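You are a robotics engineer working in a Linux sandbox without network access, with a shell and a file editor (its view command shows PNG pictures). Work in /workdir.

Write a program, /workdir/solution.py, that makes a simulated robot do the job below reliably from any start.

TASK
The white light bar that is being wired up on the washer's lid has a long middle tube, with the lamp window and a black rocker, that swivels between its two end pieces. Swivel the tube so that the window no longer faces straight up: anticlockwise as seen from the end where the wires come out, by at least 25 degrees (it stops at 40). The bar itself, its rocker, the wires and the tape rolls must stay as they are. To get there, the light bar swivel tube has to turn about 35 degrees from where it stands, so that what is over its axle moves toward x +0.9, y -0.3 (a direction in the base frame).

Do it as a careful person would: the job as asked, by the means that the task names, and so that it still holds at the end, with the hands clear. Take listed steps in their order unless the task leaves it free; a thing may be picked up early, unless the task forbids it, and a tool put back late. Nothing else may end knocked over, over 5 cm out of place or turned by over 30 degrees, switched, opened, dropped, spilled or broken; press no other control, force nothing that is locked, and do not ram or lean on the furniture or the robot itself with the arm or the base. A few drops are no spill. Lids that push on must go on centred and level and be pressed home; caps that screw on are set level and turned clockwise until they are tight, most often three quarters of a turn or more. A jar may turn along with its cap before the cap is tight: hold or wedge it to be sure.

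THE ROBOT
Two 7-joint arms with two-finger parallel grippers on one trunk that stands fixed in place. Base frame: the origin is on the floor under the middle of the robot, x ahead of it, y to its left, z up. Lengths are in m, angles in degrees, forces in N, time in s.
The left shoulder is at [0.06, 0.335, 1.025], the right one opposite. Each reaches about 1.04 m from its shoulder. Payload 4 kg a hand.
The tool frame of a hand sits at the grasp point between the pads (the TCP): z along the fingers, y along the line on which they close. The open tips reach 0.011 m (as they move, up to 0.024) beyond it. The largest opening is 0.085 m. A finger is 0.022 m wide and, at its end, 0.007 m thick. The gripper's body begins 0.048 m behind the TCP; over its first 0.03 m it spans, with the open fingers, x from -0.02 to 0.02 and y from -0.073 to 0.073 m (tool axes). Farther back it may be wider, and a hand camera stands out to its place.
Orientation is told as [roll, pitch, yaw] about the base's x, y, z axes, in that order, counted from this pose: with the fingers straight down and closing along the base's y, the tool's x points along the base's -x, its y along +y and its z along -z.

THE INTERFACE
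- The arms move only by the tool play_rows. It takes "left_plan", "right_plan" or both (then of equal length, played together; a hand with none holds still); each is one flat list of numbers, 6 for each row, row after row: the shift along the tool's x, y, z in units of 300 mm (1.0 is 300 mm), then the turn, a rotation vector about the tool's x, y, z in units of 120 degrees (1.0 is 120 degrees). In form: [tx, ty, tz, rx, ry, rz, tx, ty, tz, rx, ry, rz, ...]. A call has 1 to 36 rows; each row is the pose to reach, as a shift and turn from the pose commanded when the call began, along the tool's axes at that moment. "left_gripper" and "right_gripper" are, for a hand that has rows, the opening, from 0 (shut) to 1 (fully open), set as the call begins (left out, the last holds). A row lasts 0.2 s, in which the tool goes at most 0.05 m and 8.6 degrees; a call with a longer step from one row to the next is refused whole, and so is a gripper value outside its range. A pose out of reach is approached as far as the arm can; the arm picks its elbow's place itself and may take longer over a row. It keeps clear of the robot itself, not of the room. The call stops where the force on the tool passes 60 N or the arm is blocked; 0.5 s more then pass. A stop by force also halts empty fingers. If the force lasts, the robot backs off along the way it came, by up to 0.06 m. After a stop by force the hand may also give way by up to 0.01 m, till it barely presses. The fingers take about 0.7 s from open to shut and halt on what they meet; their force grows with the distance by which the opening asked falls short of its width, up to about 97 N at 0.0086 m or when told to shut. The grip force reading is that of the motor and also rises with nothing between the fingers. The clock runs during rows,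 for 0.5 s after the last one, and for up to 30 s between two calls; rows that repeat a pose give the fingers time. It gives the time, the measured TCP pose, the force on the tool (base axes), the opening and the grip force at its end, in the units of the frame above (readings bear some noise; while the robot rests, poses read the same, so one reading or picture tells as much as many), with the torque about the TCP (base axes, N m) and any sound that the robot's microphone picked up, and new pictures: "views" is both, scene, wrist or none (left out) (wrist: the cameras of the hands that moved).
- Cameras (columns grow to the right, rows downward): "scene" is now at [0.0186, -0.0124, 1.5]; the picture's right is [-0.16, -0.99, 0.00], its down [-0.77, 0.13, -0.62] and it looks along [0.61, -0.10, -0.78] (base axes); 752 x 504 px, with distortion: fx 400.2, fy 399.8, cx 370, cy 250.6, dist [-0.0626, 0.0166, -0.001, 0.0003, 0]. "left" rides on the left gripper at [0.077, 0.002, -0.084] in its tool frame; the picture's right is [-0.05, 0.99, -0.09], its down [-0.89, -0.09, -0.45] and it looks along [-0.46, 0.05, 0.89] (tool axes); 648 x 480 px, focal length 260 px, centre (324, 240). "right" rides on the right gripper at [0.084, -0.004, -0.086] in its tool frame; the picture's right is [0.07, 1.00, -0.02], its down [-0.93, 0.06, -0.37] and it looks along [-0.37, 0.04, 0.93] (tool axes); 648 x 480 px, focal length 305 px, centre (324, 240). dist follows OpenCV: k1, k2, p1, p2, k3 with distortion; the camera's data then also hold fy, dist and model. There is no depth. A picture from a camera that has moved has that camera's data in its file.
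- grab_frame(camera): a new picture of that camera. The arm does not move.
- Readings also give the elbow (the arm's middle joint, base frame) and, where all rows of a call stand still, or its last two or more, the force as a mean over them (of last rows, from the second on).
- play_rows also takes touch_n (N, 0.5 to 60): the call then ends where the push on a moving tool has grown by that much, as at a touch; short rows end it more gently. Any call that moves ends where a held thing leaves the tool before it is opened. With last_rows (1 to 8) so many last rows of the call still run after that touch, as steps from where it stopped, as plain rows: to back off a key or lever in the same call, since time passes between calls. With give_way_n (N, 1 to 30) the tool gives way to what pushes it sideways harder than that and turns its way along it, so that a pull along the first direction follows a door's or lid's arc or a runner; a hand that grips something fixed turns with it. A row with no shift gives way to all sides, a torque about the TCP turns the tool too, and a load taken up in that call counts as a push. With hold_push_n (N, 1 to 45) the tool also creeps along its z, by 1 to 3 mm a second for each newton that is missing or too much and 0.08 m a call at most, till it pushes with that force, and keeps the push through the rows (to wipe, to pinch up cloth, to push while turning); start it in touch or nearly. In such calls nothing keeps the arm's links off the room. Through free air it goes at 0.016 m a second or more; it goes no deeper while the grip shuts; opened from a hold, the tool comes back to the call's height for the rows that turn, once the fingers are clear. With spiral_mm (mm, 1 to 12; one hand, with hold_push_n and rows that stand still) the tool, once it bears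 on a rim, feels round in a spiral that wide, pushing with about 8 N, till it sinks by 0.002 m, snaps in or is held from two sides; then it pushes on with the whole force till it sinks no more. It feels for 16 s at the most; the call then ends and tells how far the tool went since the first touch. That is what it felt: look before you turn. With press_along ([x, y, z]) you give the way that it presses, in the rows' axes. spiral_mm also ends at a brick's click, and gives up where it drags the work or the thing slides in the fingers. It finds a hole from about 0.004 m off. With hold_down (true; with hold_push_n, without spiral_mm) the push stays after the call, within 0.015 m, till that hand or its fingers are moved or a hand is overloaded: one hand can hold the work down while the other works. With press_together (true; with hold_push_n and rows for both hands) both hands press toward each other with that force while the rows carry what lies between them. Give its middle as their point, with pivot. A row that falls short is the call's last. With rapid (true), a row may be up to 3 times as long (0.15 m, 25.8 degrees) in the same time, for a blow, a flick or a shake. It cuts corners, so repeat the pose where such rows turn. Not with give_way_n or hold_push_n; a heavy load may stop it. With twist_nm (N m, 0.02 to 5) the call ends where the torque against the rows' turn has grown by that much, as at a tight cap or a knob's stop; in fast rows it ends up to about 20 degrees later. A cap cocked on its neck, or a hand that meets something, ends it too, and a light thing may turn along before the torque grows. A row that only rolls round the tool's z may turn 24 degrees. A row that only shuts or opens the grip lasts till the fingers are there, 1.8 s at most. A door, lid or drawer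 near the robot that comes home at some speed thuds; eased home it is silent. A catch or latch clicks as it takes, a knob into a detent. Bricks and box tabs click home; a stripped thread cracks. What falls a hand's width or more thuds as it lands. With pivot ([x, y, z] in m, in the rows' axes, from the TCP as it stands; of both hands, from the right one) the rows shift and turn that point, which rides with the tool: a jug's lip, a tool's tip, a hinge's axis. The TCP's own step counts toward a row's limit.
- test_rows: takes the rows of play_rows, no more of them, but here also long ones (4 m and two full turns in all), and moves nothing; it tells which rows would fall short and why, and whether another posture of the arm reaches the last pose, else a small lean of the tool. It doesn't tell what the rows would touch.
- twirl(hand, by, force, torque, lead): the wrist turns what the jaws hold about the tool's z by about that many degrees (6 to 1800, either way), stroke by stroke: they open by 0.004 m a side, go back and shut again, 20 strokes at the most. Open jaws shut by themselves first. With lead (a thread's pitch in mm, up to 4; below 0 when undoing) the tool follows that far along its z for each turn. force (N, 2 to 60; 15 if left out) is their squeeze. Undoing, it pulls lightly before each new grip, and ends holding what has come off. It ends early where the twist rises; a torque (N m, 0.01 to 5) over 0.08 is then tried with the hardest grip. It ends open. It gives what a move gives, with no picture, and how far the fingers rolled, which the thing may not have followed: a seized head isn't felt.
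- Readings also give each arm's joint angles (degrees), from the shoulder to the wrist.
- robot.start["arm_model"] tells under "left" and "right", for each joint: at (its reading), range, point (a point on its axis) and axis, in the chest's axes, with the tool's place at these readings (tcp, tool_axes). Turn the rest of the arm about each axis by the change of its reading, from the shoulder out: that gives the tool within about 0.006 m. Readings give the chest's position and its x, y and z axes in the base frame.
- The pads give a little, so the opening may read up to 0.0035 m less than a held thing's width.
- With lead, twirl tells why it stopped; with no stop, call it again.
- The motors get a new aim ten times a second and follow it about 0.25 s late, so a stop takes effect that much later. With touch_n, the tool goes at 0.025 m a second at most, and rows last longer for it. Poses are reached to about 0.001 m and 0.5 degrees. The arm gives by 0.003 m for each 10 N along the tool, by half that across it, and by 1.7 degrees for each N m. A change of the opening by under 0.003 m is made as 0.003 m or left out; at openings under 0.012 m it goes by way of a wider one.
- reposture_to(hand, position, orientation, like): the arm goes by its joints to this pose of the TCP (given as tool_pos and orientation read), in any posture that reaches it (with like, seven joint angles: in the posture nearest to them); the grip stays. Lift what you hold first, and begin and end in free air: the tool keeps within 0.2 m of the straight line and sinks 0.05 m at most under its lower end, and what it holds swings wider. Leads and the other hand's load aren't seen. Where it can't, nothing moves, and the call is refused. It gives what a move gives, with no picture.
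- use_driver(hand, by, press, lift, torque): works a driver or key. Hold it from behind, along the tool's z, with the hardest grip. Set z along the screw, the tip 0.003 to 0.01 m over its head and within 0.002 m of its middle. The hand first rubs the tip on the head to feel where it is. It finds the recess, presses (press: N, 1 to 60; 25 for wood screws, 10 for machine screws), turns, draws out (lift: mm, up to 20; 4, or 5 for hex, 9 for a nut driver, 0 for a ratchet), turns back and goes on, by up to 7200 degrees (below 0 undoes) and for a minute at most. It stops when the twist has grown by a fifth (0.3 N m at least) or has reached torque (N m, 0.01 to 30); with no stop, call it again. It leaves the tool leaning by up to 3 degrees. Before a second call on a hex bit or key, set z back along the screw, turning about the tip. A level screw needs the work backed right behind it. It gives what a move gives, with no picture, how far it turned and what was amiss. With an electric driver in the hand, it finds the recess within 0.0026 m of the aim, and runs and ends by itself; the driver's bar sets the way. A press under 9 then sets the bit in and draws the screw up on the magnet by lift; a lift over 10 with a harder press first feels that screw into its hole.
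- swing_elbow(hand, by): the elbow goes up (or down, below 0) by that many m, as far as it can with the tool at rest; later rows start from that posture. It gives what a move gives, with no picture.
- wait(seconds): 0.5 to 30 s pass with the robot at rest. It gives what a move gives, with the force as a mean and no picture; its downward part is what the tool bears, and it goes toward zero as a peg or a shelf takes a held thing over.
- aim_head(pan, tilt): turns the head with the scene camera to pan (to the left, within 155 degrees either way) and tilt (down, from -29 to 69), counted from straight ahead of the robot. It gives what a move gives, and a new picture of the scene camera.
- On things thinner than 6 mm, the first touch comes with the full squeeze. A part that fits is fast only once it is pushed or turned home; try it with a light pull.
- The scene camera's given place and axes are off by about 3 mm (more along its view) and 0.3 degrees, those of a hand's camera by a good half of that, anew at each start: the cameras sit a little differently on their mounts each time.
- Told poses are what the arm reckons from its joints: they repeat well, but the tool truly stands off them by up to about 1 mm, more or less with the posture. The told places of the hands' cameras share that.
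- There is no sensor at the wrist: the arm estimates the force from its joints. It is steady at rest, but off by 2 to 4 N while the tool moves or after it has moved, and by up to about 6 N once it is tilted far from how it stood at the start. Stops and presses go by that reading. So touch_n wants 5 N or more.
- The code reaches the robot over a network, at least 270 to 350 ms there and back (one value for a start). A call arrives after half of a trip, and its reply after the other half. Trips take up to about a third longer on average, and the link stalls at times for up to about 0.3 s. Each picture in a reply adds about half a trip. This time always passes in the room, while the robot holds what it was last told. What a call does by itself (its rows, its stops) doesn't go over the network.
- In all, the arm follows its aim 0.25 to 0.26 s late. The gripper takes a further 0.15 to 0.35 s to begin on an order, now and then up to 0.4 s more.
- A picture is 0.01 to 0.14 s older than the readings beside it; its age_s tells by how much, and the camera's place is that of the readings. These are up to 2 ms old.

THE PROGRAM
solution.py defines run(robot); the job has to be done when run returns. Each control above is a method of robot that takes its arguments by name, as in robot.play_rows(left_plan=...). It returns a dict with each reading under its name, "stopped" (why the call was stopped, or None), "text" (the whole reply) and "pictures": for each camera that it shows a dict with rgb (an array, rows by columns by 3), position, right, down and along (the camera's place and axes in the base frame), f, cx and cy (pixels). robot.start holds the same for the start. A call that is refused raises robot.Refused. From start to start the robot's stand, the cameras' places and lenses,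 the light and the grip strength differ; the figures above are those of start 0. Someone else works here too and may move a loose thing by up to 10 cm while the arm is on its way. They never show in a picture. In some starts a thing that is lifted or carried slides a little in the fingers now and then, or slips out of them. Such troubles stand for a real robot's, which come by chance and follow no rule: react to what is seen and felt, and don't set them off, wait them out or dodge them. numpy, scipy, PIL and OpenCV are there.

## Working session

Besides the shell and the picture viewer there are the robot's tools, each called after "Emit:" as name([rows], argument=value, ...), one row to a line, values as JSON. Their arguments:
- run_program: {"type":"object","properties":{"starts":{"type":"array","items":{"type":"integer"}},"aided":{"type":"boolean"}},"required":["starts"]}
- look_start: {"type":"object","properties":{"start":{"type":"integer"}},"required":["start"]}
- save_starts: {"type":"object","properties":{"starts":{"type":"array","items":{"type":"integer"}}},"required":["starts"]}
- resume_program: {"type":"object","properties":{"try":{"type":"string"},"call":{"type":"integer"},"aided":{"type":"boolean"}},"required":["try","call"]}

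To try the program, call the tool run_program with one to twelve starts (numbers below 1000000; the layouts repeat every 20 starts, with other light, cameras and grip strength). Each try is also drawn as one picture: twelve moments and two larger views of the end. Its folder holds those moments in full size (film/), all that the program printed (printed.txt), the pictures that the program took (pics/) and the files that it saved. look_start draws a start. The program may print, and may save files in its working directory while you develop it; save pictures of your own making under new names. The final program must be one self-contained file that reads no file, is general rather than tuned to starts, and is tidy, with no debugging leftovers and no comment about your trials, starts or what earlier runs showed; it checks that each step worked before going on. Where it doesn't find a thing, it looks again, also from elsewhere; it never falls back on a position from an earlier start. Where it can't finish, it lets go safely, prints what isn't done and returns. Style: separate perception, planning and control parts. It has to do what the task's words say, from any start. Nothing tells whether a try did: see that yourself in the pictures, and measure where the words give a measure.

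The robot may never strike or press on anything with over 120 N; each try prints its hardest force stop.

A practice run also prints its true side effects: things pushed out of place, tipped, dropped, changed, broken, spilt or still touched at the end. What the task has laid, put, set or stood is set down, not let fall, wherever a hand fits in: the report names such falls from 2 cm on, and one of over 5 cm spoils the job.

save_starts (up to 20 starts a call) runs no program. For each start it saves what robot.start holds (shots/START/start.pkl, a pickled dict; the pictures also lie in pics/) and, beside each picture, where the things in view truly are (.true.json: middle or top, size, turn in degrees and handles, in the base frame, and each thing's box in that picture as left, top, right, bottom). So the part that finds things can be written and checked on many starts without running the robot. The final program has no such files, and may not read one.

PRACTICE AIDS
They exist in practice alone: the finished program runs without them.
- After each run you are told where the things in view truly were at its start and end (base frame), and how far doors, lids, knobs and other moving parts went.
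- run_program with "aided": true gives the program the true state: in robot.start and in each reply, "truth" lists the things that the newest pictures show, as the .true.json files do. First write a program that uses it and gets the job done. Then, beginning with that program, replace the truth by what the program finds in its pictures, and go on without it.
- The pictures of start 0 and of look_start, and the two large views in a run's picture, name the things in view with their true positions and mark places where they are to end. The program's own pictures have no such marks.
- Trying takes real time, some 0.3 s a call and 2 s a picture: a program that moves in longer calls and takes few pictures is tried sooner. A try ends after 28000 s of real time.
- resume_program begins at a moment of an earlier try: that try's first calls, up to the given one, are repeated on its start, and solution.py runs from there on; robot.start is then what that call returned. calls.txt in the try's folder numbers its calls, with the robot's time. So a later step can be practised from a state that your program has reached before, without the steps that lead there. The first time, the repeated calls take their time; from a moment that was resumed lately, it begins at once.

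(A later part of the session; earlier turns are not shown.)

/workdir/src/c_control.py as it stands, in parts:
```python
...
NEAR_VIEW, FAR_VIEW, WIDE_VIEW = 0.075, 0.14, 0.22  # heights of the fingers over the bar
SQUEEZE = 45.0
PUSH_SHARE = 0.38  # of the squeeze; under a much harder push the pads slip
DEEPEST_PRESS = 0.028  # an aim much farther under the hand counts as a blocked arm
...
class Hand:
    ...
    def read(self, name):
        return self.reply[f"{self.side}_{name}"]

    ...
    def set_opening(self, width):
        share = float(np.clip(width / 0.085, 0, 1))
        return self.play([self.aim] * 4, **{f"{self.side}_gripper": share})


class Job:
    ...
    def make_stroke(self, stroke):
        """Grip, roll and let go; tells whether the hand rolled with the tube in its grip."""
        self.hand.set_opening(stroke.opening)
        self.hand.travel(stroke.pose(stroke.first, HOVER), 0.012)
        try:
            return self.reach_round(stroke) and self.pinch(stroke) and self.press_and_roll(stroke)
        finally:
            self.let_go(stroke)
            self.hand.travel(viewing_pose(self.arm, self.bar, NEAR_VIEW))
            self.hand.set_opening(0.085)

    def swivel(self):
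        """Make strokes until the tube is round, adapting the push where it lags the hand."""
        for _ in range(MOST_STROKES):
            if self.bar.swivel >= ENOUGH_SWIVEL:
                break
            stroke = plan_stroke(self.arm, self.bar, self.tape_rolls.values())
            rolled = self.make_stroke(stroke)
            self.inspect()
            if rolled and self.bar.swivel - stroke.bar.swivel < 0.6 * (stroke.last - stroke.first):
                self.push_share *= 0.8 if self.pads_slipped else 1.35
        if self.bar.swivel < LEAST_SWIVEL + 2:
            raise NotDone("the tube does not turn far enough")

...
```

View /workdir/runs/018_start200/film.png

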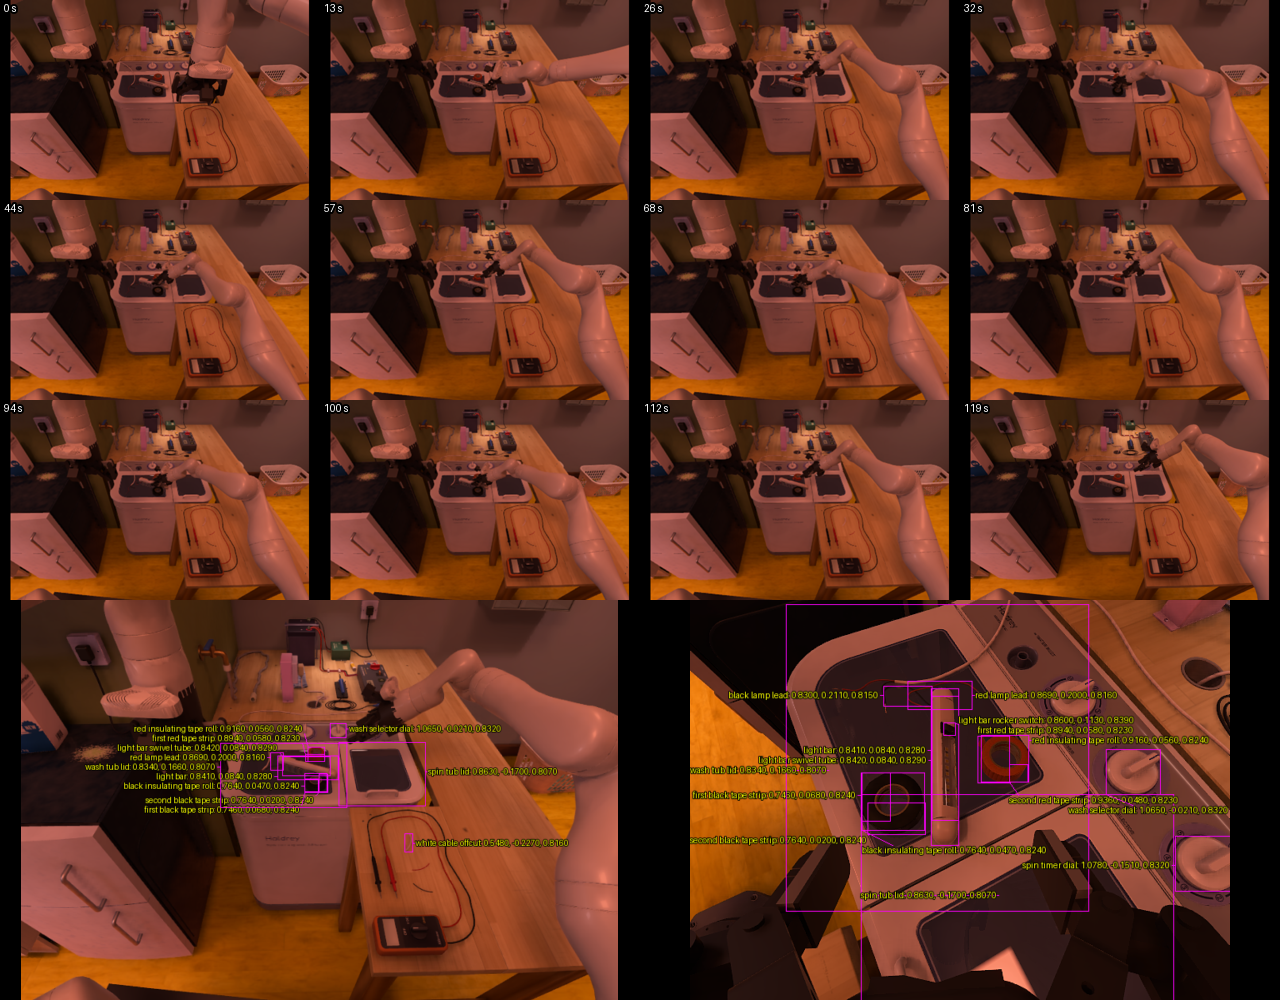

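```bash
cd /workdir && python3 - <<'EOF'
import pickle,glob
import numpy as np
for f in ['runs/009_start20/rec.pkl']+sorted(glob.glob('runs/010_*/rec.pkl'))+sorted(glob.glob('runs/015_*/rec.pkl')):
    R=pickle.load(open(f,'rb')); first={}; last={}
    for r in R:
        for t in r['truth']: first.setdefault(t['name'],t); last[t['name']]=t
    if 'start20' in f: print(first['first red tape strip'],'\n',last['first red tape strip'])
    print(f,[n for n in first if 'light bar' not in n and first[n]!=last[n]])
EOF
```

```text
{'name': 'first red tape strip', 'centre': [0.894, 0.058, 0.823], 'corners': [[0.909, 0.027, 0.833], [0.9, 0.093, 0.832], [0.895, 0.092, 0.815], [0.898, 0.032, 0.83]], 'top_z': 0.833, 'own_corners': [[0.895, 0.092, 0.815], [0.908, 0.027, 0.814], [0.909, 0.027, 0.833], [0.9, 0.093, 0.832]], 'lies_open': 0.13} 
 {'name': 'first red tape strip', 'centre': [0.894, 0.058, 0.823], 'corners': [[0.909, 0.027, 0.833], [0.9, 0.093, 0.832], [0.895, 0.092, 0.815], [0.898, 0.032, 0.83]], 'top_z': 0.833, 'own_corners': [[0.895, 0.092, 0.815], [0.908, 0.027, 0.815], [0.909, 0.027, 0.833], [0.9, 0.093, 0.832]], 'lies_open': 0.13}
runs/009_start20/rec.pkl ['first red tape strip', 'red insulating tape roll', 'black cable wire end', 'black lamp lead end', 'black lamp lead', 'black cable wire', 'red lamp lead', 'red lamp lead end']
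runs/010_start101/rec.pkl ['black lamp lead', 'black cable wire', 'red cable wire', 'red lamp lead', 'white cable end', 'black cable wire end', 'black lamp lead end']
runs/010_start102/rec.pkl ['black lamp lead', 'red lamp lead', 'black cable wire end', 'black lamp lead end', 'red lamp lead end']
runs/010_start103/rec.pkl ['black cable wire end', 'black lamp lead end', 'black lamp lead', 'black cable wire', 'red lamp lead', 'red lamp lead end', 'white cable end']
runs/010_start104/rec.pkl ['black lamp lead', 'black cable wire', 'red lamp lead', 'white cable end', 'black cable wire end']
runs/010_start105/rec.pkl ['black cable wire end', 'black lamp lead end', 'black lamp lead', 'black cable wire', 'red lamp lead', 'red lamp lead end']
runs/010_start106/rec.pkl ['second black tape strip', 'black insulating tape roll', 'first black tape strip', 'black lamp lead', 'black cable wire', 'red lamp lead', 'black cable wire end', 'black lamp lead end', 'red lamp lead end']
runs/010_start107/rec.pkl ['black lamp lead', 'black cable wire', 'red lamp lead', 'red cable wire', 'white cable end', 'black lamp lead end', 'black cable wire end', 'red lamp lead end']
runs/010_start109/rec.pkl ['black lamp lead', 'black cable wire', 'red lamp lead', 'red cable wire', 'white cable end', 'black lamp lead end', 'black cable wire end']
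runs/010_start110/rec.pkl ['black lamp lead end', 'black lamp lead', 'red lamp lead', 'black cable wire end']
runs/010_start111/rec.pkl ['first red tape strip', 'black lamp lead', 'black cable wire', 'red lamp lead']
runs/010_start113/rec.pkl ['black lamp lead', 'black cable wire', 'red lamp lead', 'red cable wire', 'white cable end', 'black cable wire end', 'black lamp lead end', 'red lamp lead end']
runs/010_start114/rec.pkl ['black lamp lead', 'black cable wire', 'red lamp lead', 'black cable wire end', 'black lamp lead end', 'red lamp lead end']
runs/015_start103/rec.pkl ['black cable wire end', 'black lamp lead end', 'black lamp lead', 'black cable wire', 'red lamp lead', 'red lamp lead end']
runs/015_start105/rec.pkl ['black cable wire end', 'black lamp lead end', 'black lamp lead', 'black cable wire', 'red lamp lead', 'white cable end', 'red lamp lead end']
runs/015_start114/rec.pkl ['black lamp lead', 'black cable wire', 'red lamp lead', 'white cable end', 'black cable wire end', 'black lamp lead end']
runs/015_start7/rec.pkl ['black lamp lead', 'black cable wire', 'red lamp lead', 'red cable wire', 'red lamp lead end']
```

```bash
cd /workdir && python3 - <<'EOF'
import pickle,glob
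import numpy as np
for f in sorted(glob.glob('runs/01[057]_*/rec.pkl')):
    R=pickle.load(open(f,'rb')); first={}; last={}
    for r in R:
        for t in r['truth']: first.setdefault(t['name'],t); last[t['name']]=t
    d={n:np.linalg.norm(np.array(first[n]['centre'])-last[n]['centre'])*1000 for n in first if 'rocker' not in n}
    n=max(d,key=d.get); print(f[5:-8],n,round(d[n],1),end=' | ')
EOF
```

```text
010_start101 black cable wire 2.2 | 010_start102 light bar 2.2 | 010_start103 light bar swivel tube 2.0 | 010_start104 light bar swivel tube 2.0 | 010_start105 black lamp lead 2.2 | 010_start106 black insulating tape roll 1.0 | 010_start107 red cable wire 2.0 | 010_start109 light bar swivel tube 1.4 | 010_start110 light bar 2.2 | 010_start111 light bar swivel tube 0.0 | 010_start113 light bar 2.8 | 010_start114 light bar swivel tube 1.4 | 015_start103 light bar swivel tube 1.4 | 015_start105 light bar swivel tube 2.2 | 015_start114 light bar swivel tube 2.2 | 015_start7 light bar swivel tube 1.0 | 017_start103 light bar swivel tube 1.4 | 017_start105 red lamp lead 3.0 | 017_start114 light bar 2.0 | 017_start7 light bar swivel tube 0.0 | 
```

Emit:
run_program(starts=[210,211,212,213,214,215,216,217,218,219])

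```text
start 210: the program ran to its end; ended at 89 s after 41 calls; force stops 0; side effects: none; picture: runs/019_start210/film.png
truly, at the start (base frame, m): light bar swivel tube middle [0.849, -0.079, 0.823], turned to -0.0 degrees (shut -40.0, open 40.0); red meter probe middle [0.408, -0.26, 0.815], turned -94.0 degrees; black meter probe middle [0.411, -0.222, 0.815], turned -94.0 degrees; white cable offcut middle [0.504, -0.339, 0.81]; red wire offcut middle [0.424, -0.346, 0.809]; red test lead middle [0.465, -0.363, 0.81]; black test lead middle [0.471, -0.367, 0.81]; black wire offcut middle [0.365, -0.328, 0.809]; multimeter dial middle [0.254, -0.271, 0.848], turned to 0.0 degrees (shut 0.0, open 120.0); multimeter middle [0.255, -0.255, 0.824], turned -94.0 degrees; second black tape strip middle [0.761, -0.129, 0.818], its own corners [[0.732, -0.11, 0.808], [0.795, -0.122, 0.808], [0.796, -0.121, 0.827], [0.732, -0.111, 0.828]], 11% lying open; first black tape strip middle [0.751, -0.079, 0.818], its own corners [[0.785, -0.072, 0.808], [0.73, -0.106, 0.808], [0.73, -0.107, 0.828], [0.786, -0.072, 0.828]], 11% lying open; black insulating tape roll middle [0.765, -0.102, 0.819], turned -19.0 degrees
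truly, at the end (base frame, m): light bar swivel tube middle [0.848, -0.079, 0.823], turned to -36.6 degrees (shut -40.0, open 40.0); second black tape strip middle [0.761, -0.129, 0.818], its own corners [[0.732, -0.11, 0.808], [0.795, -0.122, 0.808], [0.796, -0.121, 0.827], [0.732, -0.111, 0.828]], 11% lying open; black insulating tape roll middle [0.765, -0.102, 0.819], turned -19.0 degrees; first black tape strip middle [0.751, -0.079, 0.818], its own corners [[0.785, -0.072, 0.808], [0.73, -0.106, 0.808], [0.73, -0.107, 0.828], [0.786, -0.072, 0.828]], 11% lying open; light bar middle [0.848, -0.079, 0.822], turned -118.0 degrees; spin tub lid middle [0.827, -0.335, 0.801], turned to -0.0 degrees (shut 0.0, open 104.0); first red tape strip middle [0.898, -0.114, 0.818], its own corners [[0.919, -0.088, 0.809], [0.906, -0.146, 0.809], [0.906, -0.146, 0.827], [0.919, -0.088, 0.827]], 9% lying open; red insulating tape roll middle [0.918, -0.119, 0.818], turned -74.0 degrees; light bar rocker switch middle [0.872, -0.052, 0.833], turned to -12.0 degrees (shut -12.0, open 12.0); second red tape strip middle [0.937, -0.13, 0.818], its own corners [[0.908, -0.148, 0.809], [0.94, -0.097, 0.809], [0.94, -0.097, 0.827], [0.908, -0.147, 0.827]], 10% lying open; wash tub lid middle [0.855, 0.004, 0.801], turned to -0.0 degrees (shut 0.0, open 104.0); wash selector dial middle [1.053, -0.22, 0.826], turned to 0.0 degrees (shut -90.0, open 90.0); red lamp lead middle [0.894, 0.033, 0.81]; black lamp lead middle [0.859, 0.051, 0.809]; spin timer dial middle [1.044, -0.352, 0.826], turned to 0.0 degrees (shut 0.0, open 270.0); white cable offcut middle [0.504, -0.339, 0.81]
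truly, parts that move: light bar swivel tube turns from -40 (shut) to 40 (open) degrees: -0 at the start, -36.7 to -0 on the way, -36.6 at the end; multimeter dial turns from 0 (shut) to 120 (open) degrees: 0 at the start, 0 to 0 on the way, 0 at the end; light bar rocker switch turns from -12 (shut) to 12 (open) degrees: -12 at the start, -12 to -12 on the way, -12 at the end; wash tub lid turns from 0 (shut) to 104 (open) degrees: -0 at the start, -0 to -0 on the way, -0 at the end; spin tub lid turns from 0 (shut) to 104 (open) degrees: -0 at the start, -0 to -0 on the way, -0 at the end; wash selector dial turns from -90 (shut) to 90 (open) degrees: 0 at the start, 0 to 0 on the way, 0 at the end; spin timer dial turns from 0 (shut) to 270 (open) degrees: 0 at the start, 0 to 0 on the way, 0 at the end
Done: the window is turned by 36.0 degrees.

start 211: the program ran to its end; ended at 92 s after 41 calls; force stops 0; side effects: none; picture: runs/019_start211/film.png
truly, at the start (base frame, m): light bar swivel tube middle [0.872, -0.077, 0.803], turned to -0.0 degrees (shut -40.0, open 40.0); multimeter dial middle [0.298, -0.267, 0.828], turned to 0.0 degrees (shut 0.0, open 120.0); multimeter middle [0.299, -0.251, 0.804], turned -94.0 degrees; red meter probe middle [0.442, -0.255, 0.796], turned -94.0 degrees; black meter probe middle [0.444, -0.219, 0.796], turned -94.0 degrees; black wire offcut middle [0.406, -0.322, 0.79]; red wire offcut middle [0.462, -0.339, 0.79]; red test lead middle [0.503, -0.355, 0.791]; black test lead middle [0.508, -0.358, 0.791]; white cable offcut middle [0.54, -0.331, 0.791]
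truly, at the end (base frame, m): light bar swivel tube middle [0.872, -0.076, 0.803], turned to -34.2 degrees (shut -40.0, open 40.0); second black tape strip middle [0.787, -0.127, 0.799], its own corners [[0.759, -0.109, 0.789], [0.82, -0.12, 0.789], [0.82, -0.12, 0.809], [0.759, -0.109, 0.808]], 12% lying open; black insulating tape roll middle [0.791, -0.1, 0.799], turned -19.0 degrees; first black tape strip middle [0.777, -0.078, 0.799], its own corners [[0.81, -0.071, 0.789], [0.756, -0.105, 0.789], [0.756, -0.104, 0.809], [0.81, -0.07, 0.809]], 13% lying open; spin tub lid middle [0.852, -0.325, 0.782], turned to -0.0 degrees (shut 0.0, open 104.0); light bar middle [0.871, -0.076, 0.802], turned -118.0 degrees; first red tape strip middle [0.92, -0.111, 0.798], its own corners [[0.94, -0.086, 0.79], [0.928, -0.143, 0.789], [0.929, -0.143, 0.807], [0.939, -0.086, 0.807]], 11% lying open; red insulating tape roll middle [0.941, -0.116, 0.799], turned -74.0 degrees; light bar rocker switch middle [0.894, -0.051, 0.813], turned to -12.0 degrees (shut -12.0, open 12.0); second red tape strip middle [0.957, -0.126, 0.798], its own corners [[0.93, -0.143, 0.789], [0.959, -0.094, 0.789], [0.959, -0.093, 0.806], [0.929, -0.143, 0.806]], 11% lying open; wash tub lid middle [0.877, 0.003, 0.782], turned to -0.0 degrees (shut 0.0, open 104.0); wash selector dial middle [1.07, -0.213, 0.806], turned to 0.0 degrees (shut -90.0, open 90.0); red lamp lead middle [0.915, 0.031, 0.791]; black lamp lead middle [0.881, 0.048, 0.79]; white cable offcut middle [0.54, -0.331, 0.791]; spin timer dial middle [1.062, -0.341, 0.806], turned to 0.0 degrees (shut 0.0, open 270.0)
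truly, parts that move: light bar swivel tube turns from -40 (shut) to 40 (open) degrees: -0 at the start, -34.2 to 0.1 on the way, -34.2 at the end; multimeter dial turns from 0 (shut) to 120 (open) degrees: 0 at the start, 0 to 0 on the way, 0 at the end; light bar rocker switch turns from -12 (shut) to 12 (open) degrees: -12 at the start, -12 to -12 on the way, -12 at the end; wash tub lid turns from 0 (shut) to 104 (open) degrees: -0 at the start, -0 to -0 on the way, -0 at the end; spin tub lid turns from 0 (shut) to 104 (open) degrees: -0 at the start, -0 to -0 on the way, -0 at the end; wash selector dial turns from -90 (shut) to 90 (open) degrees: 0 at the start, 0 to 0 on the way, 0 at the end; wash timer dial turns from 0 (shut) to 300 (open) degrees: 0 at the start, 0 to 0 on the way, 0 at the end; spin timer dial turns from 0 (shut) to 270 (open) degrees: 0 at the start, 0 to 0 on the way, 0 at the end
Done: the window is turned by 35.1 degrees.

start 212: the program ran to its end; ended at 89 s after 41 calls; force stops 0; side effects: none; picture: runs/019_start212/film.png
truly, at the start (base frame, m): light bar swivel tube middle [0.8, -0.113, 0.813], turned to -0.0 degrees (shut -40.0, open 40.0); black meter probe middle [0.372, -0.257, 0.806], turned -93.0 degrees; red meter probe middle [0.37, -0.294, 0.806], turned -93.0 degrees; multimeter dial middle [0.227, -0.307, 0.837], turned to 0.0 degrees (shut 0.0, open 120.0); black wire offcut middle [0.336, -0.361, 0.8]; white cable offcut middle [0.47, -0.369, 0.801]; red wire offcut middle [0.392, -0.377, 0.8]; multimeter middle [0.228, -0.291, 0.814], turned -93.0 degrees; red test lead middle [0.433, -0.393, 0.801]; black test lead middle [0.438, -0.396, 0.801]; first black tape strip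 middle [0.705, -0.115, 0.808], its own corners [[0.738, -0.108, 0.799], [0.686, -0.142, 0.799], [0.686, -0.142, 0.817], [0.738, -0.108, 0.817]], 8% lying open; red cable wire middle [0.771, 0.051, 0.8]
truly, at the end (base frame, m): light bar swivel tube middle [0.801, -0.113, 0.813], turned to -36.5 degrees (shut -40.0, open 40.0); second black tape strip middle [0.716, -0.162, 0.808], its own corners [[0.687, -0.144, 0.799], [0.748, -0.155, 0.799], [0.748, -0.155, 0.817], [0.687, -0.144, 0.817]], 9% lying open; black insulating tape roll middle [0.72, -0.136, 0.808], turned -18.0 degrees; first black tape strip middle [0.705, -0.115, 0.808], its own corners [[0.738, -0.108, 0.799], [0.686, -0.142, 0.799], [0.686, -0.142, 0.817], [0.738, -0.108, 0.817]], 8% lying open; spin tub lid middle [0.782, -0.361, 0.792], turned to -0.0 degrees (shut 0.0, open 104.0); light bar middle [0.801, -0.112, 0.812], turned -118.0 degrees; first red tape strip middle [0.848, -0.145, 0.808], its own corners [[0.864, -0.114, 0.799], [0.856, -0.177, 0.799], [0.856, -0.177, 0.816], [0.864, -0.114, 0.816]], 10% lying open; red insulating tape roll middle [0.868, -0.151, 0.808], turned -73.0 degrees; light bar rocker switch middle [0.823, -0.087, 0.823], turned to -12.0 degrees (shut -12.0, open 12.0); second red tape strip middle [0.885, -0.161, 0.808], its own corners [[0.858, -0.178, 0.799], [0.887, -0.129, 0.799], [0.887, -0.129, 0.816], [0.858, -0.178, 0.816]], 9% lying open; wash tub lid middle [0.805, -0.032, 0.792], turned to -0.0 degrees (shut 0.0, open 104.0); wash selector dial middle [1.0, -0.247, 0.816], turned to 0.0 degrees (shut -90.0, open 90.0); red lamp lead middle [0.843, -0.004, 0.8]; black lamp lead middle [0.808, 0.012, 0.8]; spin timer dial middle [0.993, -0.375, 0.816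], turned to 0.0 degrees (shut 0.0, open 270.0); white cable offcut middle [0.47, -0.369, 0.801]
truly, parts that move: light bar swivel tube turns from -40 (shut) to 40 (open) degrees: -0 at the start, -36.5 to -0 on the way, -36.5 at the end; multimeter dial turns from 0 (shut) to 120 (open) degrees: 0 at the start, 0 to 0 on the way, 0 at the end; light bar rocker switch turns from -12 (shut) to 12 (open) degrees: -12 at the start, -12 to -12 on the way, -12 at the end; wash tub lid turns from 0 (shut) to 104 (open) degrees: -0 at the start, -0 to -0 on the way, -0 at the end; spin tub lid turns from 0 (shut) to 104 (open) degrees: -0 at the start, -0 to -0 on the way, -0 at the end; wash selector dial turns from -90 (shut) to 90 (open) degrees: 0 at the start, 0 to 0 on the way, 0 at the end; spin timer dial turns from 0 (shut) to 270 (open) degrees: 0 at the start, 0 to 0 on the way, 0 at the end
Done: the window is turned by 35.4 degrees.

start 213: the program ran to its end; ended at 117 s after 56 calls; force stops 0; side effects: none; picture: runs/019_start213/film.png
truly, at the start (base frame, m): light bar swivel tube middle [0.862, 0.034, 0.822], turned to -0.0 degrees (shut -40.0, open 40.0); multimeter dial middle [0.3, -0.227, 0.847], turned to 0.0 degrees (shut 0.0, open 120.0); red meter probe middle [0.451, -0.198, 0.815], turned -87.0 degrees; black meter probe middle [0.449, -0.16, 0.815], turned -87.0 degrees; multimeter middle [0.299, -0.211, 0.824], turned -87.0 degrees; black wire offcut middle [0.417, -0.27, 0.809]; red wire offcut middle [0.476, -0.281, 0.809]; red test lead middle [0.519, -0.292, 0.81]; black test lead middle [0.525, -0.295, 0.81]; white cable offcut middle [0.554, -0.264, 0.81]
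truly, at the end (base frame, m): light bar swivel tube middle [0.86, 0.035, 0.822], turned to -35.0 degrees (shut -40.0, open 40.0); second black tape strip middle [0.781, -0.025, 0.817], its own corners [[0.75, -0.011, 0.808], [0.813, -0.014, 0.808], [0.813, -0.014, 0.827], [0.75, -0.011, 0.827]], 9% lying open; black insulating tape roll middle [0.782, 0.001, 0.817], turned -12.0 degrees; first black tape strip middle [0.765, 0.022, 0.817], its own corners [[0.798, 0.032, 0.808], [0.749, -0.008, 0.808], [0.749, -0.008, 0.827], [0.798, 0.032, 0.827]], 8% lying open; light bar middle [0.86, 0.035, 0.821], turned -112.0 degrees; spin tub lid middle [0.871, -0.22, 0.801], turned to -0.0 degrees (shut 0.0, open 104.0); first red tape strip middle [0.914, 0.006, 0.817], its own corners [[0.927, 0.04, 0.808], [0.926, -0.025, 0.808], [0.926, -0.025, 0.826], [0.927, 0.04, 0.826]], 10% lying open; light bar rocker switch middle [0.879, 0.064, 0.833], turned to -12.0 degrees (shut -12.0, open 12.0); red insulating tape roll middle [0.935, 0.003, 0.817], turned -67.0 degrees; second red tape strip middle [0.953, -0.005, 0.817], its own corners [[0.928, -0.025, 0.808], [0.952, 0.027, 0.808], [0.952, 0.027, 0.826], [0.928, -0.025, 0.826]], 9% lying open; wash tub lid middle [0.857, 0.117, 0.801], turned to -0.0 degrees (shut 0.0, open 104.0); wash selector dial middle [1.079, -0.08, 0.825], turned to 0.0 degrees (shut -90.0, open 90.0); red lamp lead middle [0.892, 0.15, 0.81]; black lamp lead middle [0.854, 0.163, 0.809]; spin timer dial middle [1.087, -0.211, 0.825], turned to 0.0 degrees (shut 0.0, open 270.0); white cable offcut middle [0.554, -0.264, 0.81]
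truly, parts that move: light bar swivel tube turns from -40 (shut) to 40 (open) degrees: -0 at the start, -35 to -0 on the way, -35 at the end; multimeter dial turns from 0 (shut) to 120 (open) degrees: 0 at the start, 0 to 0 on the way, 0 at the end; light bar rocker switch turns from -12 (shut) to 12 (open) degrees: -12 at the start, -12 to -12 on the way, -12 at the end; wash tub lid turns from 0 (shut) to 104 (open) degrees: -0 at the start, -0 to -0 on the way, -0 at the end; spin tub lid turns from 0 (shut) to 104 (open) degrees: -0 at the start, -0 to -0 on the way, -0 at the end; wash selector dial turns from -90 (shut) to 90 (open) degrees: 0 at the start, 0 to 0 on the way, 0 at the end; wash timer dial turns from 0 (shut) to 300 (open) degrees: 0 at the start, 0 to 0 on the way, 0 at the end; spin timer dial turns from 0 (shut) to 270 (open) degrees: 0 at the start, 0 to 0 on the way, 0 at the end
Done: the window is turned by 35.2 degrees.

start 214: the program ran to its end; ended at 116 s after 55 calls; force stops 0; side effects: none; picture: runs/019_start214/film.png
truly, at the start (base frame, m): light bar swivel tube middle [0.895, -0.047, 0.835], turned to -0.0 degrees (shut -40.0, open 40.0); multimeter dial middle [0.301, -0.234, 0.86], turned to 0.0 degrees (shut 0.0, open 120.0); black meter probe middle [0.451, -0.186, 0.828], turned -94.0 degrees; red meter probe middle [0.448, -0.223, 0.828], turned -94.0 degrees; multimeter middle [0.303, -0.218, 0.836], turned -94.0 degrees; black wire offcut middle [0.412, -0.292, 0.821]; red wire offcut middle [0.47, -0.31, 0.821]; red test lead middle [0.511, -0.327, 0.823]; white cable offcut middle [0.549, -0.303, 0.823]; black test lead middle [0.517, -0.331, 0.823]
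truly, at the end (base frame, m): light bar swivel tube middle [0.895, -0.046, 0.835], turned to -35.3 degrees (shut -40.0, open 40.0); second black tape strip middle [0.806, -0.096, 0.83], its own corners [[0.777, -0.077, 0.82], [0.84, -0.089, 0.82], [0.84, -0.089, 0.839], [0.777, -0.077, 0.839]], 9% lying open; black insulating tape roll middle [0.811, -0.07, 0.83], turned -19.0 degrees; first black tape strip middle [0.797, -0.047, 0.83], its own corners [[0.831, -0.041, 0.82], [0.777, -0.075, 0.82], [0.777, -0.075, 0.839], [0.831, -0.041, 0.839]], 8% lying open; spin tub lid middle [0.871, -0.302, 0.813], turned to -0.0 degrees (shut 0.0, open 104.0); light bar middle [0.895, -0.046, 0.834], turned -119.0 degrees; first red tape strip middle [0.943, -0.082, 0.829], its own corners [[0.96, -0.05, 0.82], [0.951, -0.114, 0.82], [0.95, -0.114, 0.838], [0.96, -0.05, 0.838]], 10% lying open; red insulating tape roll middle [0.963, -0.088, 0.829], turned -74.0 degrees; light bar rocker switch middle [0.918, -0.02, 0.845], turned to -12.0 degrees (shut -12.0, open 12.0); second red tape strip middle [0.98, -0.098, 0.829], its own corners [[0.953, -0.115, 0.82], [0.984, -0.066, 0.82], [0.984, -0.066, 0.838], [0.953, -0.115, 0.838]], 9% lying open; wash tub lid middle [0.901, 0.035, 0.813], turned to -0.0 degrees (shut 0.0, open 104.0); wash selector dial middle [1.096, -0.19, 0.838], turned to 0.0 degrees (shut -90.0, open 90.0); red lamp lead middle [0.941, 0.064, 0.822]; black lamp lead middle [0.906, 0.082, 0.822]; spin timer dial middle [1.086, -0.321, 0.838], turned to 0.0 degrees (shut 0.0, open 270.0); black cable wire middle [0.883, 0.105, 0.822]
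truly, parts that move: light bar swivel tube turns from -40 (shut) to 40 (open) degrees: -0 at the start, -35.3 to 0.4 on the way, -35.3 at the end; multimeter dial turns from 0 (shut) to 120 (open) degrees: 0 at the start, 0 to 0 on the way, 0 at the end; light bar rocker switch turns from -12 (shut) to 12 (open) degrees: -12 at the start, -12 to -12 on the way, -12 at the end; spin tub lid turns from 0 (shut) to 104 (open) degrees: -0 at the start, -0 to -0 on the way, -0 at the end; wash tub lid turns from 0 (shut) to 104 (open) degrees: -0 at the start, -0 to -0 on the way, -0 at the end; wash selector dial turns from -90 (shut) to 90 (open) degrees: 0 at the start, 0 to 0 on the way, 0 at the end; spin timer dial turns from 0 (shut) to 270 (open) degrees: 0 at the start, 0 to 0 on the way, 0 at the end
Done: the window is turned by 34.9 degrees.

start 215: the program ran to its end; ended at 88 s after 39 calls; force stops 0; side effects: none; picture: runs/019_start215/film.png
truly, at the start (base frame, m): light bar swivel tube middle [0.816, 0.001, 0.715], turned to -0.0 degrees (shut -40.0, open 40.0); multimeter dial middle [0.333, -0.232, 0.737], turned to 0.0 degrees (shut 0.0, open 120.0); red meter probe middle [0.457, -0.205, 0.708], turned -86.0 degrees; red wire offcut middle [0.486, -0.276, 0.703]; black wire offcut middle [0.434, -0.268, 0.703]; red test lead middle [0.524, -0.286, 0.704]; black test lead middle [0.529, -0.288, 0.704]; black meter probe middle [0.455, -0.173, 0.708], turned -86.0 degrees; white cable offcut middle [0.554, -0.261, 0.704]; multimeter middle [0.332, -0.218, 0.716], turned -86.0 degrees; first black tape strip middle [0.733, -0.01, 0.711], its own corners [[0.761, -0.001, 0.702], [0.719, -0.036, 0.702], [0.719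, -0.036, 0.719], [0.762, -0.001, 0.719]], 10% lying open
truly, at the end (base frame, m): light bar swivel tube middle [0.815, 0.002, 0.715], turned to -36.6 degrees (shut -40.0, open 40.0); second black tape strip middle [0.747, -0.052, 0.711], its own corners [[0.721, -0.039, 0.702], [0.776, -0.042, 0.702], [0.776, -0.041, 0.719], [0.721, -0.04, 0.719]], 10% lying open; black insulating tape roll middle [0.748, -0.028, 0.711], turned -11.0 degrees; spin tub lid middle [0.828, -0.219, 0.696], turned to -0.0 degrees (shut 0.0, open 104.0); first black tape strip middle [0.733, -0.01, 0.711], its own corners [[0.761, -0.001, 0.702], [0.719, -0.036, 0.702], [0.719, -0.036, 0.719], [0.762, -0.001, 0.719]], 10% lying open; light bar middle [0.815, 0.003, 0.714], turned -111.0 degrees; first red tape strip middle [0.862, -0.023, 0.711], its own corners [[0.877, 0.001, 0.703], [0.872, -0.049, 0.703], [0.872, -0.049, 0.718], [0.877, 0.001, 0.718]], 10% lying open; red insulating tape roll middle [0.88, -0.024, 0.711], turned -66.0 degrees; light bar rocker switch middle [0.832, 0.027, 0.724], turned to -12.0 degrees (shut -12.0, open 12.0); second red tape strip middle [0.897, -0.032, 0.711], its own corners [[0.875, -0.05, 0.703], [0.896, -0.004, 0.703], [0.896, -0.004, 0.718], [0.875, -0.05, 0.718]], 10% lying open; wash tub lid middle [0.812, 0.073, 0.696], turned to -0.0 degrees (shut 0.0, open 104.0); white cable offcut middle [0.554, -0.261, 0.704]; wash selector dial middle [1.007, -0.095, 0.718], turned to 0.0 degrees (shut -90.0, open 90.0); spin timer dial middle [1.015, -0.208, 0.718], turned to 0.0 degrees (shut 0.0, open 270.0); red lamp lead middle [0.842, 0.102, 0.704]; black lamp lead middle [0.809, 0.113, 0.703]
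truly, parts that move: light bar swivel tube turns from -40 (shut) to 40 (open) degrees: -0 at the start, -36.6 to -0 on the way, -36.6 at the end; multimeter dial turns from 0 (shut) to 120 (open) degrees: 0 at the start, 0 to 0 on the way, 0 at the end; spin tub lid turns from 0 (shut) to 104 (open) degrees: -0 at the start, -0 to -0 on the way, -0 at the end; light bar rocker switch turns from -12 (shut) to 12 (open) degrees: -12 at the start, -12 to -12 on the way, -12 at the end; wash tub lid turns from 0 (shut) to 104 (open) degrees: -0 at the start, -0 to -0 on the way, -0 at the end; wash timer dial turns from 0 (shut) to 300 (open) degrees: 0 at the start, 0 to 0 on the way, 0 at the end; wash selector dial turns from -90 (shut) to 90 (open) degrees: 0 at the start, 0 to 0 on the way, 0 at the end; spin timer dial turns from 0 (shut) to 270 (open) degrees: 0 at the start, 0 to 0 on the way, 0 at the end
Done: the window is turned by 35.9 degrees.

start 216: the program ran to its end; ended at 88 s after 41 calls; force stops 0; side effects: none; picture: runs/019_start216/film.png
truly, at the start (base frame, m): light bar swivel tube middle [0.814, 0.007, 0.727], turned to -0.0 degrees (shut -40.0, open 40.0); red meter probe middle [0.444, -0.183, 0.72], turned -89.0 degrees; red test lead middle [0.505, -0.267, 0.716]; white cable offcut middle [0.537, -0.243, 0.716]; black test lead middle [0.51, -0.27, 0.716]; red wire offcut middle [0.468, -0.256, 0.715]; black meter probe middle [0.443, -0.15, 0.72], turned -89.0 degrees; black wire offcut middle [0.416, -0.244, 0.715]; multimeter dial middle [0.316, -0.203, 0.748], turned to 0.0 degrees (shut 0.0, open 120.0); multimeter middle [0.316, -0.19, 0.728], turned -89.0 degrees; second black tape strip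 middle [0.742, -0.043, 0.723], its own corners [[0.715, -0.029, 0.714], [0.77, -0.034, 0.714], [0.77, -0.034, 0.731], [0.715, -0.029, 0.731]], 9% lying open
truly, at the end (base frame, m): light bar swivel tube middle [0.813, 0.007, 0.726], turned to -34.1 degrees (shut -40.0, open 40.0); second black tape strip middle [0.742, -0.043, 0.723], its own corners [[0.715, -0.029, 0.714], [0.77, -0.034, 0.714], [0.77, -0.034, 0.731], [0.715, -0.029, 0.731]], 9% lying open; black insulating tape roll middle [0.744, -0.019, 0.723], turned -14.0 degrees; spin tub lid middle [0.814, -0.215, 0.707], turned to -0.0 degrees (shut 0.0, open 104.0); first black tape strip middle [0.729, -0.001, 0.723], its own corners [[0.758, 0.008, 0.714], [0.714, -0.027, 0.714], [0.714, -0.027, 0.731], [0.758, 0.007, 0.731]], 9% lying open; light bar middle [0.813, 0.007, 0.726], turned -114.0 degrees; first red tape strip middle [0.859, -0.019, 0.722], its own corners [[0.872, 0.009, 0.714], [0.868, -0.046, 0.714], [0.868, -0.046, 0.73], [0.872, 0.009, 0.73]], 9% lying open; red insulating tape roll middle [0.877, -0.022, 0.722], turned -69.0 degrees; light bar rocker switch middle [0.83, 0.032, 0.736], turned to -12.0 degrees (shut -12.0, open 12.0); second red tape strip middle [0.893, -0.03, 0.722], its own corners [[0.87, -0.047, 0.714], [0.892, -0.002, 0.714], [0.892, -0.002, 0.73], [0.87, -0.047, 0.73]], 9% lying open; wash tub lid middle [0.812, 0.079, 0.707], turned to -0.0 degrees (shut 0.0, open 104.0); white cable offcut middle [0.537, -0.243, 0.716]; wash selector dial middle [1.0, -0.099, 0.729], turned to 0.0 degrees (shut -90.0, open 90.0); spin timer dial middle [1.002, -0.214, 0.729], turned to 0.0 degrees (shut 0.0, open 270.0); red lamp lead middle [0.844, 0.106, 0.715]; black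 lamp lead middle [0.812, 0.119, 0.715]
truly, parts that move: light bar swivel tube turns from -40 (shut) to 40 (open) degrees: -0 at the start, -34.3 to -0 on the way, -34.1 at the end; multimeter dial turns from 0 (shut) to 120 (open) degrees: 0 at the start, 0 to 0 on the way, 0 at the end; spin tub lid turns from 0 (shut) to 104 (open) degrees: -0 at the start, -0 to -0 on the way, -0 at the end; light bar rocker switch turns from -12 (shut) to 12 (open) degrees: -12 at the start, -12 to -12 on the way, -12 at the end; wash tub lid turns from 0 (shut) to 104 (open) degrees: -0 at the start, -0 to -0 on the way, -0 at the end; wash selector dial turns from -90 (shut) to 90 (open) degrees: 0 at the start, 0 to 0 on the way, 0 at the end; wash timer dial turns from 0 (shut) to 300 (open) degrees: 0 at the start, 0 to 0 on the way, 0 at the end; spin timer dial turns from 0 (shut) to 270 (open) degrees: 0 at the start, 0 to 0 on the way, 0 at the end
Done: the window is turned by 34.5 degrees.

start 217: the program ran to its end; ended at 88 s after 41 calls; force stops 0; side effects: none; picture: runs/019_start217/film.png
truly, at the start (base frame, m): light bar swivel tube middle [0.813, 0.003, 0.833], turned to -0.0 degrees (shut -40.0, open 40.0); black meter probe middle [0.394, -0.198, 0.825], turned -86.0 degrees; red meter probe middle [0.396, -0.236, 0.825], turned -86.0 degrees; multimeter dial middle [0.25, -0.267, 0.858], turned to 0.0 degrees (shut 0.0, open 120.0); black wire offcut middle [0.368, -0.309, 0.819]; red wire offcut middle [0.428, -0.319, 0.819]; white cable offcut middle [0.506, -0.301, 0.82]; red test lead middle [0.472, -0.33, 0.82]; multimeter middle [0.249, -0.251, 0.834], turned -86.0 degrees; black test lead middle [0.478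, -0.333, 0.82]
truly, at the end (base frame, m): light bar swivel tube middle [0.812, 0.003, 0.833], turned to -36.1 degrees (shut -40.0, open 40.0); second black tape strip middle [0.733, -0.058, 0.828], its own corners [[0.701, -0.044, 0.818], [0.765, -0.046, 0.818], [0.765, -0.046, 0.837], [0.701, -0.044, 0.837]], 9% lying open; black insulating tape roll middle [0.734, -0.031, 0.827], turned -11.0 degrees; first black tape strip middle [0.716, -0.011, 0.828], its own corners [[0.749, 0.0, 0.818], [0.7, -0.041, 0.818], [0.7, -0.041, 0.837], [0.749, 0.0, 0.837]], 8% lying open; light bar middle [0.812, 0.003, 0.832], turned -111.0 degrees; spin tub lid middle [0.826, -0.254, 0.811], turned to -0.0 degrees (shut 0.0, open 104.0); first red tape strip middle [0.867, -0.025, 0.827], its own corners [[0.879, 0.009, 0.818], [0.879, -0.056, 0.818], [0.879, -0.056, 0.836], [0.879, 0.009, 0.836]], 10% lying open; light bar rocker switch middle [0.831, 0.032, 0.843], turned to -12.0 degrees (shut -12.0, open 12.0); red insulating tape roll middle [0.887, -0.028, 0.827], turned -66.0 degrees; second red tape strip middle [0.906, -0.036, 0.827], its own corners [[0.881, -0.056, 0.818], [0.905, -0.003, 0.818], [0.905, -0.003, 0.836], [0.881, -0.057, 0.836]], 9% lying open; wash tub lid middle [0.808, 0.086, 0.811], turned to -0.0 degrees (shut 0.0, open 104.0); wash selector dial middle [1.034, -0.11, 0.836], turned to 0.0 degrees (shut -90.0, open 90.0); red lamp lead middle [0.843, 0.119, 0.82]; black lamp lead middle [0.805, 0.132, 0.819]; spin timer dial middle [1.043, -0.242, 0.836], turned to 0.0 degrees (shut 0.0, open 270.0); black cable wire middle [0.779, 0.153, 0.819]
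truly, parts that move: light bar swivel tube turns from -40 (shut) to 40 (open) degrees: -0 at the start, -36.1 to -0 on the way, -36.1 at the end; multimeter dial turns from 0 (shut) to 120 (open) degrees: 0 at the start, 0 to 0 on the way, 0 at the end; light bar rocker switch turns from -12 (shut) to 12 (open) degrees: -12 at the start, -12 to -12 on the way, -12 at the end; spin tub lid turns from 0 (shut) to 104 (open) degrees: -0 at the start, -0 to -0 on the way, -0 at the end; wash tub lid turns from 0 (shut) to 104 (open) degrees: -0 at the start, -0 to -0 on the way, -0 at the end; wash selector dial turns from -90 (shut) to 90 (open) degrees: 0 at the start, 0 to 0 on the way, 0 at the end; spin timer dial turns from 0 (shut) to 270 (open) degrees: 0 at the start, 0 to 0 on the way, 0 at the end
Done: the window is turned by 35.7 degrees.

start 218: the program ran to its end; ended at 88 s after 41 calls; force stops 0; side effects: none; picture: runs/019_start218/film.png
truly, at the start (base frame, m): light bar swivel tube middle [0.824, -0.019, 0.832], turned to -0.0 degrees (shut -40.0, open 40.0); red meter probe middle [0.399, -0.231, 0.824], turned -90.0 degrees; black meter probe middle [0.399, -0.194, 0.824], turned -90.0 degrees; multimeter dial middle [0.245, -0.254, 0.857], turned to 0.0 degrees (shut 0.0, open 120.0); black wire offcut middle [0.36, -0.303, 0.818]; red wire offcut middle [0.42, -0.316, 0.818]; red test lead middle [0.463, -0.33, 0.819]; white cable offcut middle [0.499, -0.303, 0.819]; black test lead middle [0.468, -0.333, 0.819]; multimeter middle [0.245, -0.238, 0.833], turned -90.0 degrees
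truly, at the end (base frame, m): light bar swivel tube middle [0.824, -0.019, 0.831], turned to -36.0 degrees (shut -40.0, open 40.0); second black tape strip middle [0.739, -0.075, 0.827], its own corners [[0.709, -0.059, 0.817], [0.773, -0.066, 0.817], [0.773, -0.066, 0.838], [0.71, -0.059, 0.837]], 12% lying open; black insulating tape roll middle [0.742, -0.048, 0.827], turned -15.0 degrees; first black tape strip middle [0.726, -0.025, 0.827], its own corners [[0.76, -0.016, 0.817], [0.707, -0.055, 0.817], [0.707, -0.055, 0.838], [0.759, -0.016, 0.838]], 11% lying open; spin tub lid middle [0.821, -0.275, 0.809], turned to -0.0 degrees (shut 0.0, open 104.0); light bar middle [0.824, -0.019, 0.83], turned -115.0 degrees; first red tape strip middle [0.874, -0.05, 0.826], its own corners [[0.886, -0.017, 0.817], [0.885, -0.081, 0.817], [0.885, -0.082, 0.836], [0.889, -0.018, 0.835]], 12% lying open; red insulating tape roll middle [0.895, -0.053, 0.827], turned -70.0 degrees; light bar rocker switch middle [0.845, 0.009, 0.842], turned to -12.0 degrees (shut -12.0, open 12.0); second red tape strip middle [0.915, -0.063, 0.826], its own corners [[0.888, -0.083, 0.817], [0.916, -0.03, 0.817], [0.916, -0.03, 0.835], [0.888, -0.083, 0.835]], 10% lying open; wash tub lid middle [0.823, 0.065, 0.809], turned to -0.0 degrees (shut 0.0, open 104.0); wash selector dial middle [1.038, -0.145, 0.835], turned to 0.0 degrees (shut -90.0, open 90.0); red lamp lead middle [0.862, 0.096, 0.819]; black lamp lead middle [0.824, 0.11, 0.818]; spin timer dial middle [1.038, -0.277, 0.835], turned to 0.0 degrees (shut 0.0, open 270.0); white cable offcut middle [0.499, -0.303, 0.819]
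truly, parts that move: light bar swivel tube turns from -40 (shut) to 40 (open) degrees: -0 at the start, -36.1 to 0.4 on the way, -36 at the end; multimeter dial turns from 0 (shut) to 120 (open) degrees: 0 at the start, 0 to 0 on the way, 0 at the end; light bar rocker switch turns from -12 (shut) to 12 (open) degrees: -12 at the start, -12 to -12 on the way, -12 at the end; spin tub lid turns from 0 (shut) to 104 (open) degrees: -0 at the start, -0 to -0 on the way, -0 at the end; wash tub lid turns from 0 (shut) to 104 (open) degrees: -0 at the start, -0 to -0 on the way, -0 at the end; wash selector dial turns from -90 (shut) to 90 (open) degrees: 0 at the start, 0 to 0 on the way, 0 at the end; spin timer dial turns from 0 (shut) to 270 (open) degrees: 0 at the start, 0 to 0 on the way, 0 at the end
Done: the window is turned by 35.5 degrees.

start 219: the program ran to its end; ended at 91 s after 41 calls; force stops 0; side effects: none; picture: runs/019_start219/film.png
truly, at the start (base frame, m): light bar swivel tube middle [0.819, -0.017, 0.748], turned to -0.0 degrees (shut -40.0, open 40.0); red test lead middle [0.492, -0.299, 0.737]; red wire offcut middle [0.453, -0.287, 0.736]; black test lead middle [0.497, -0.302, 0.737]; red meter probe middle [0.428, -0.21, 0.741], turned -90.0 degrees; white cable offcut middle [0.525, -0.275, 0.737]; black wire offcut middle [0.399, -0.275, 0.736]; black meter probe middle [0.428, -0.176, 0.741], turned -90.0 degrees; multimeter dial middle [0.295, -0.231, 0.771], turned to 0.0 degrees (shut 0.0, open 120.0); multimeter middle [0.295, -0.216, 0.749], turned -90.0 degrees; red cable wire middle [0.783, 0.135, 0.736]
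truly, at the end (base frame, m): light bar swivel tube middle [0.82, -0.016, 0.748], turned to -35.6 degrees (shut -40.0, open 40.0); second black tape strip middle [0.743, -0.068, 0.744], its own corners [[0.715, -0.053, 0.736], [0.773, -0.059, 0.736], [0.773, -0.059, 0.753], [0.715, -0.053, 0.753]], 9% lying open; black insulating tape roll middle [0.745, -0.043, 0.744], turned -15.0 degrees; spin tub lid middle [0.817, -0.25, 0.728], turned to -0.0 degrees (shut 0.0, open 104.0); first black tape strip middle [0.73, -0.023, 0.744], its own corners [[0.762, -0.015, 0.736], [0.714, -0.05, 0.736], [0.714, -0.05, 0.753], [0.762, -0.015, 0.753]], 9% lying open; light bar middle [0.82, -0.016, 0.747], turned -115.0 degrees; first red tape strip middle [0.866, -0.045, 0.744], its own corners [[0.883, -0.021, 0.736], [0.875, -0.074, 0.736], [0.875, -0.074, 0.752], [0.883, -0.021, 0.752]], 10% lying open; red insulating tape roll middle [0.885, -0.048, 0.744], turned -70.0 degrees; light bar rocker switch middle [0.839, 0.01, 0.758], turned to -12.0 degrees (shut -12.0, open 12.0); second red tape strip middle [0.902, -0.057, 0.744], its own corners [[0.878, -0.075, 0.736], [0.902, -0.027, 0.736], [0.902, -0.027, 0.752], [0.878, -0.075, 0.752]], 9% lying open; wash tub lid middle [0.819, 0.059, 0.728], turned to -0.0 degrees (shut 0.0, open 104.0); wash selector dial middle [1.013, -0.131, 0.751], turned to 0.0 degrees (shut -90.0, open 90.0); white cable offcut middle [0.525, -0.275, 0.737]; spin timer dial middle [1.014, -0.251, 0.751], turned to 0.0 degrees (shut 0.0, open 270.0); red lamp lead middle [0.854, 0.088, 0.737]; black lamp lead middle [0.82, 0.101, 0.736]
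truly, parts that move: light bar swivel tube turns from -40 (shut) to 40 (open) degrees: -0 at the start, -35.6 to -0 on the way, -35.6 at the end; multimeter dial turns from 0 (shut) to 120 (open) degrees: 0 at the start, 0 to 0 on the way, 0 at the end; spin tub lid turns from 0 (shut) to 104 (open) degrees: -0 at the start, -0 to -0 on the way, -0 at the end; light bar rocker switch turns from -12 (shut) to 12 (open) degrees: -12 at the start, -12 to -12 on the way, -12 at the end; wash tub lid turns from 0 (shut) to 104 (open) degrees: -0 at the start, -0 to -0 on the way, -0 at the end; wash selector dial turns from -90 (shut) to 90 (open) degrees: 0 at the start, 0 to 0 on the way, 0 at the end; wash timer dial turns from 0 (shut) to 300 (open) degrees: 0 at the start, 0 to 0 on the way, 0 at the end; spin timer dial turns from 0 (shut) to 270 (open) degrees: 0 at the start, 0 to 0 on the way, 0 at the end
Done: the window is turned by 36.1 degrees.
```

```bash
cd /workdir && python3 - <<'EOF'
def sub(path,old,new):
    s=open(path).read(); assert s.count(old)==1,(path,old); open(path,'w').write(s.replace(old,new))
C='src/c_control.py'
sub(C,'until the tube is round, adapting the push where it lags the hand.','until the tube has turned enough, adapting the push where it lags.')
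sub(C,'SQUEEZE = 45.0\n','FULL_OPENING = 0.085\nSQUEEZE = 45.0\n')
sub(C,'width / 0.085','width / FULL_OPENING')
sub(C,'set_opening(0.085)','set_opening(FULL_OPENING)')
EOF
cat src/a_perception.py src/b_planning.py src/c_control.py > solution.py && python3 -c "import solution" && awk 'length>100' solution.py; grep -nE "truth|pickle|open\(|LOG|print\(" solution.py; wc -l solution.py
```

```text
766:        print(f"Done: the window is turned by {job.bar.swivel:.1f} degrees.")
769:        print(f"Not done: swivelling the tube ({state}), because {reason}.")
770 solution.py
```

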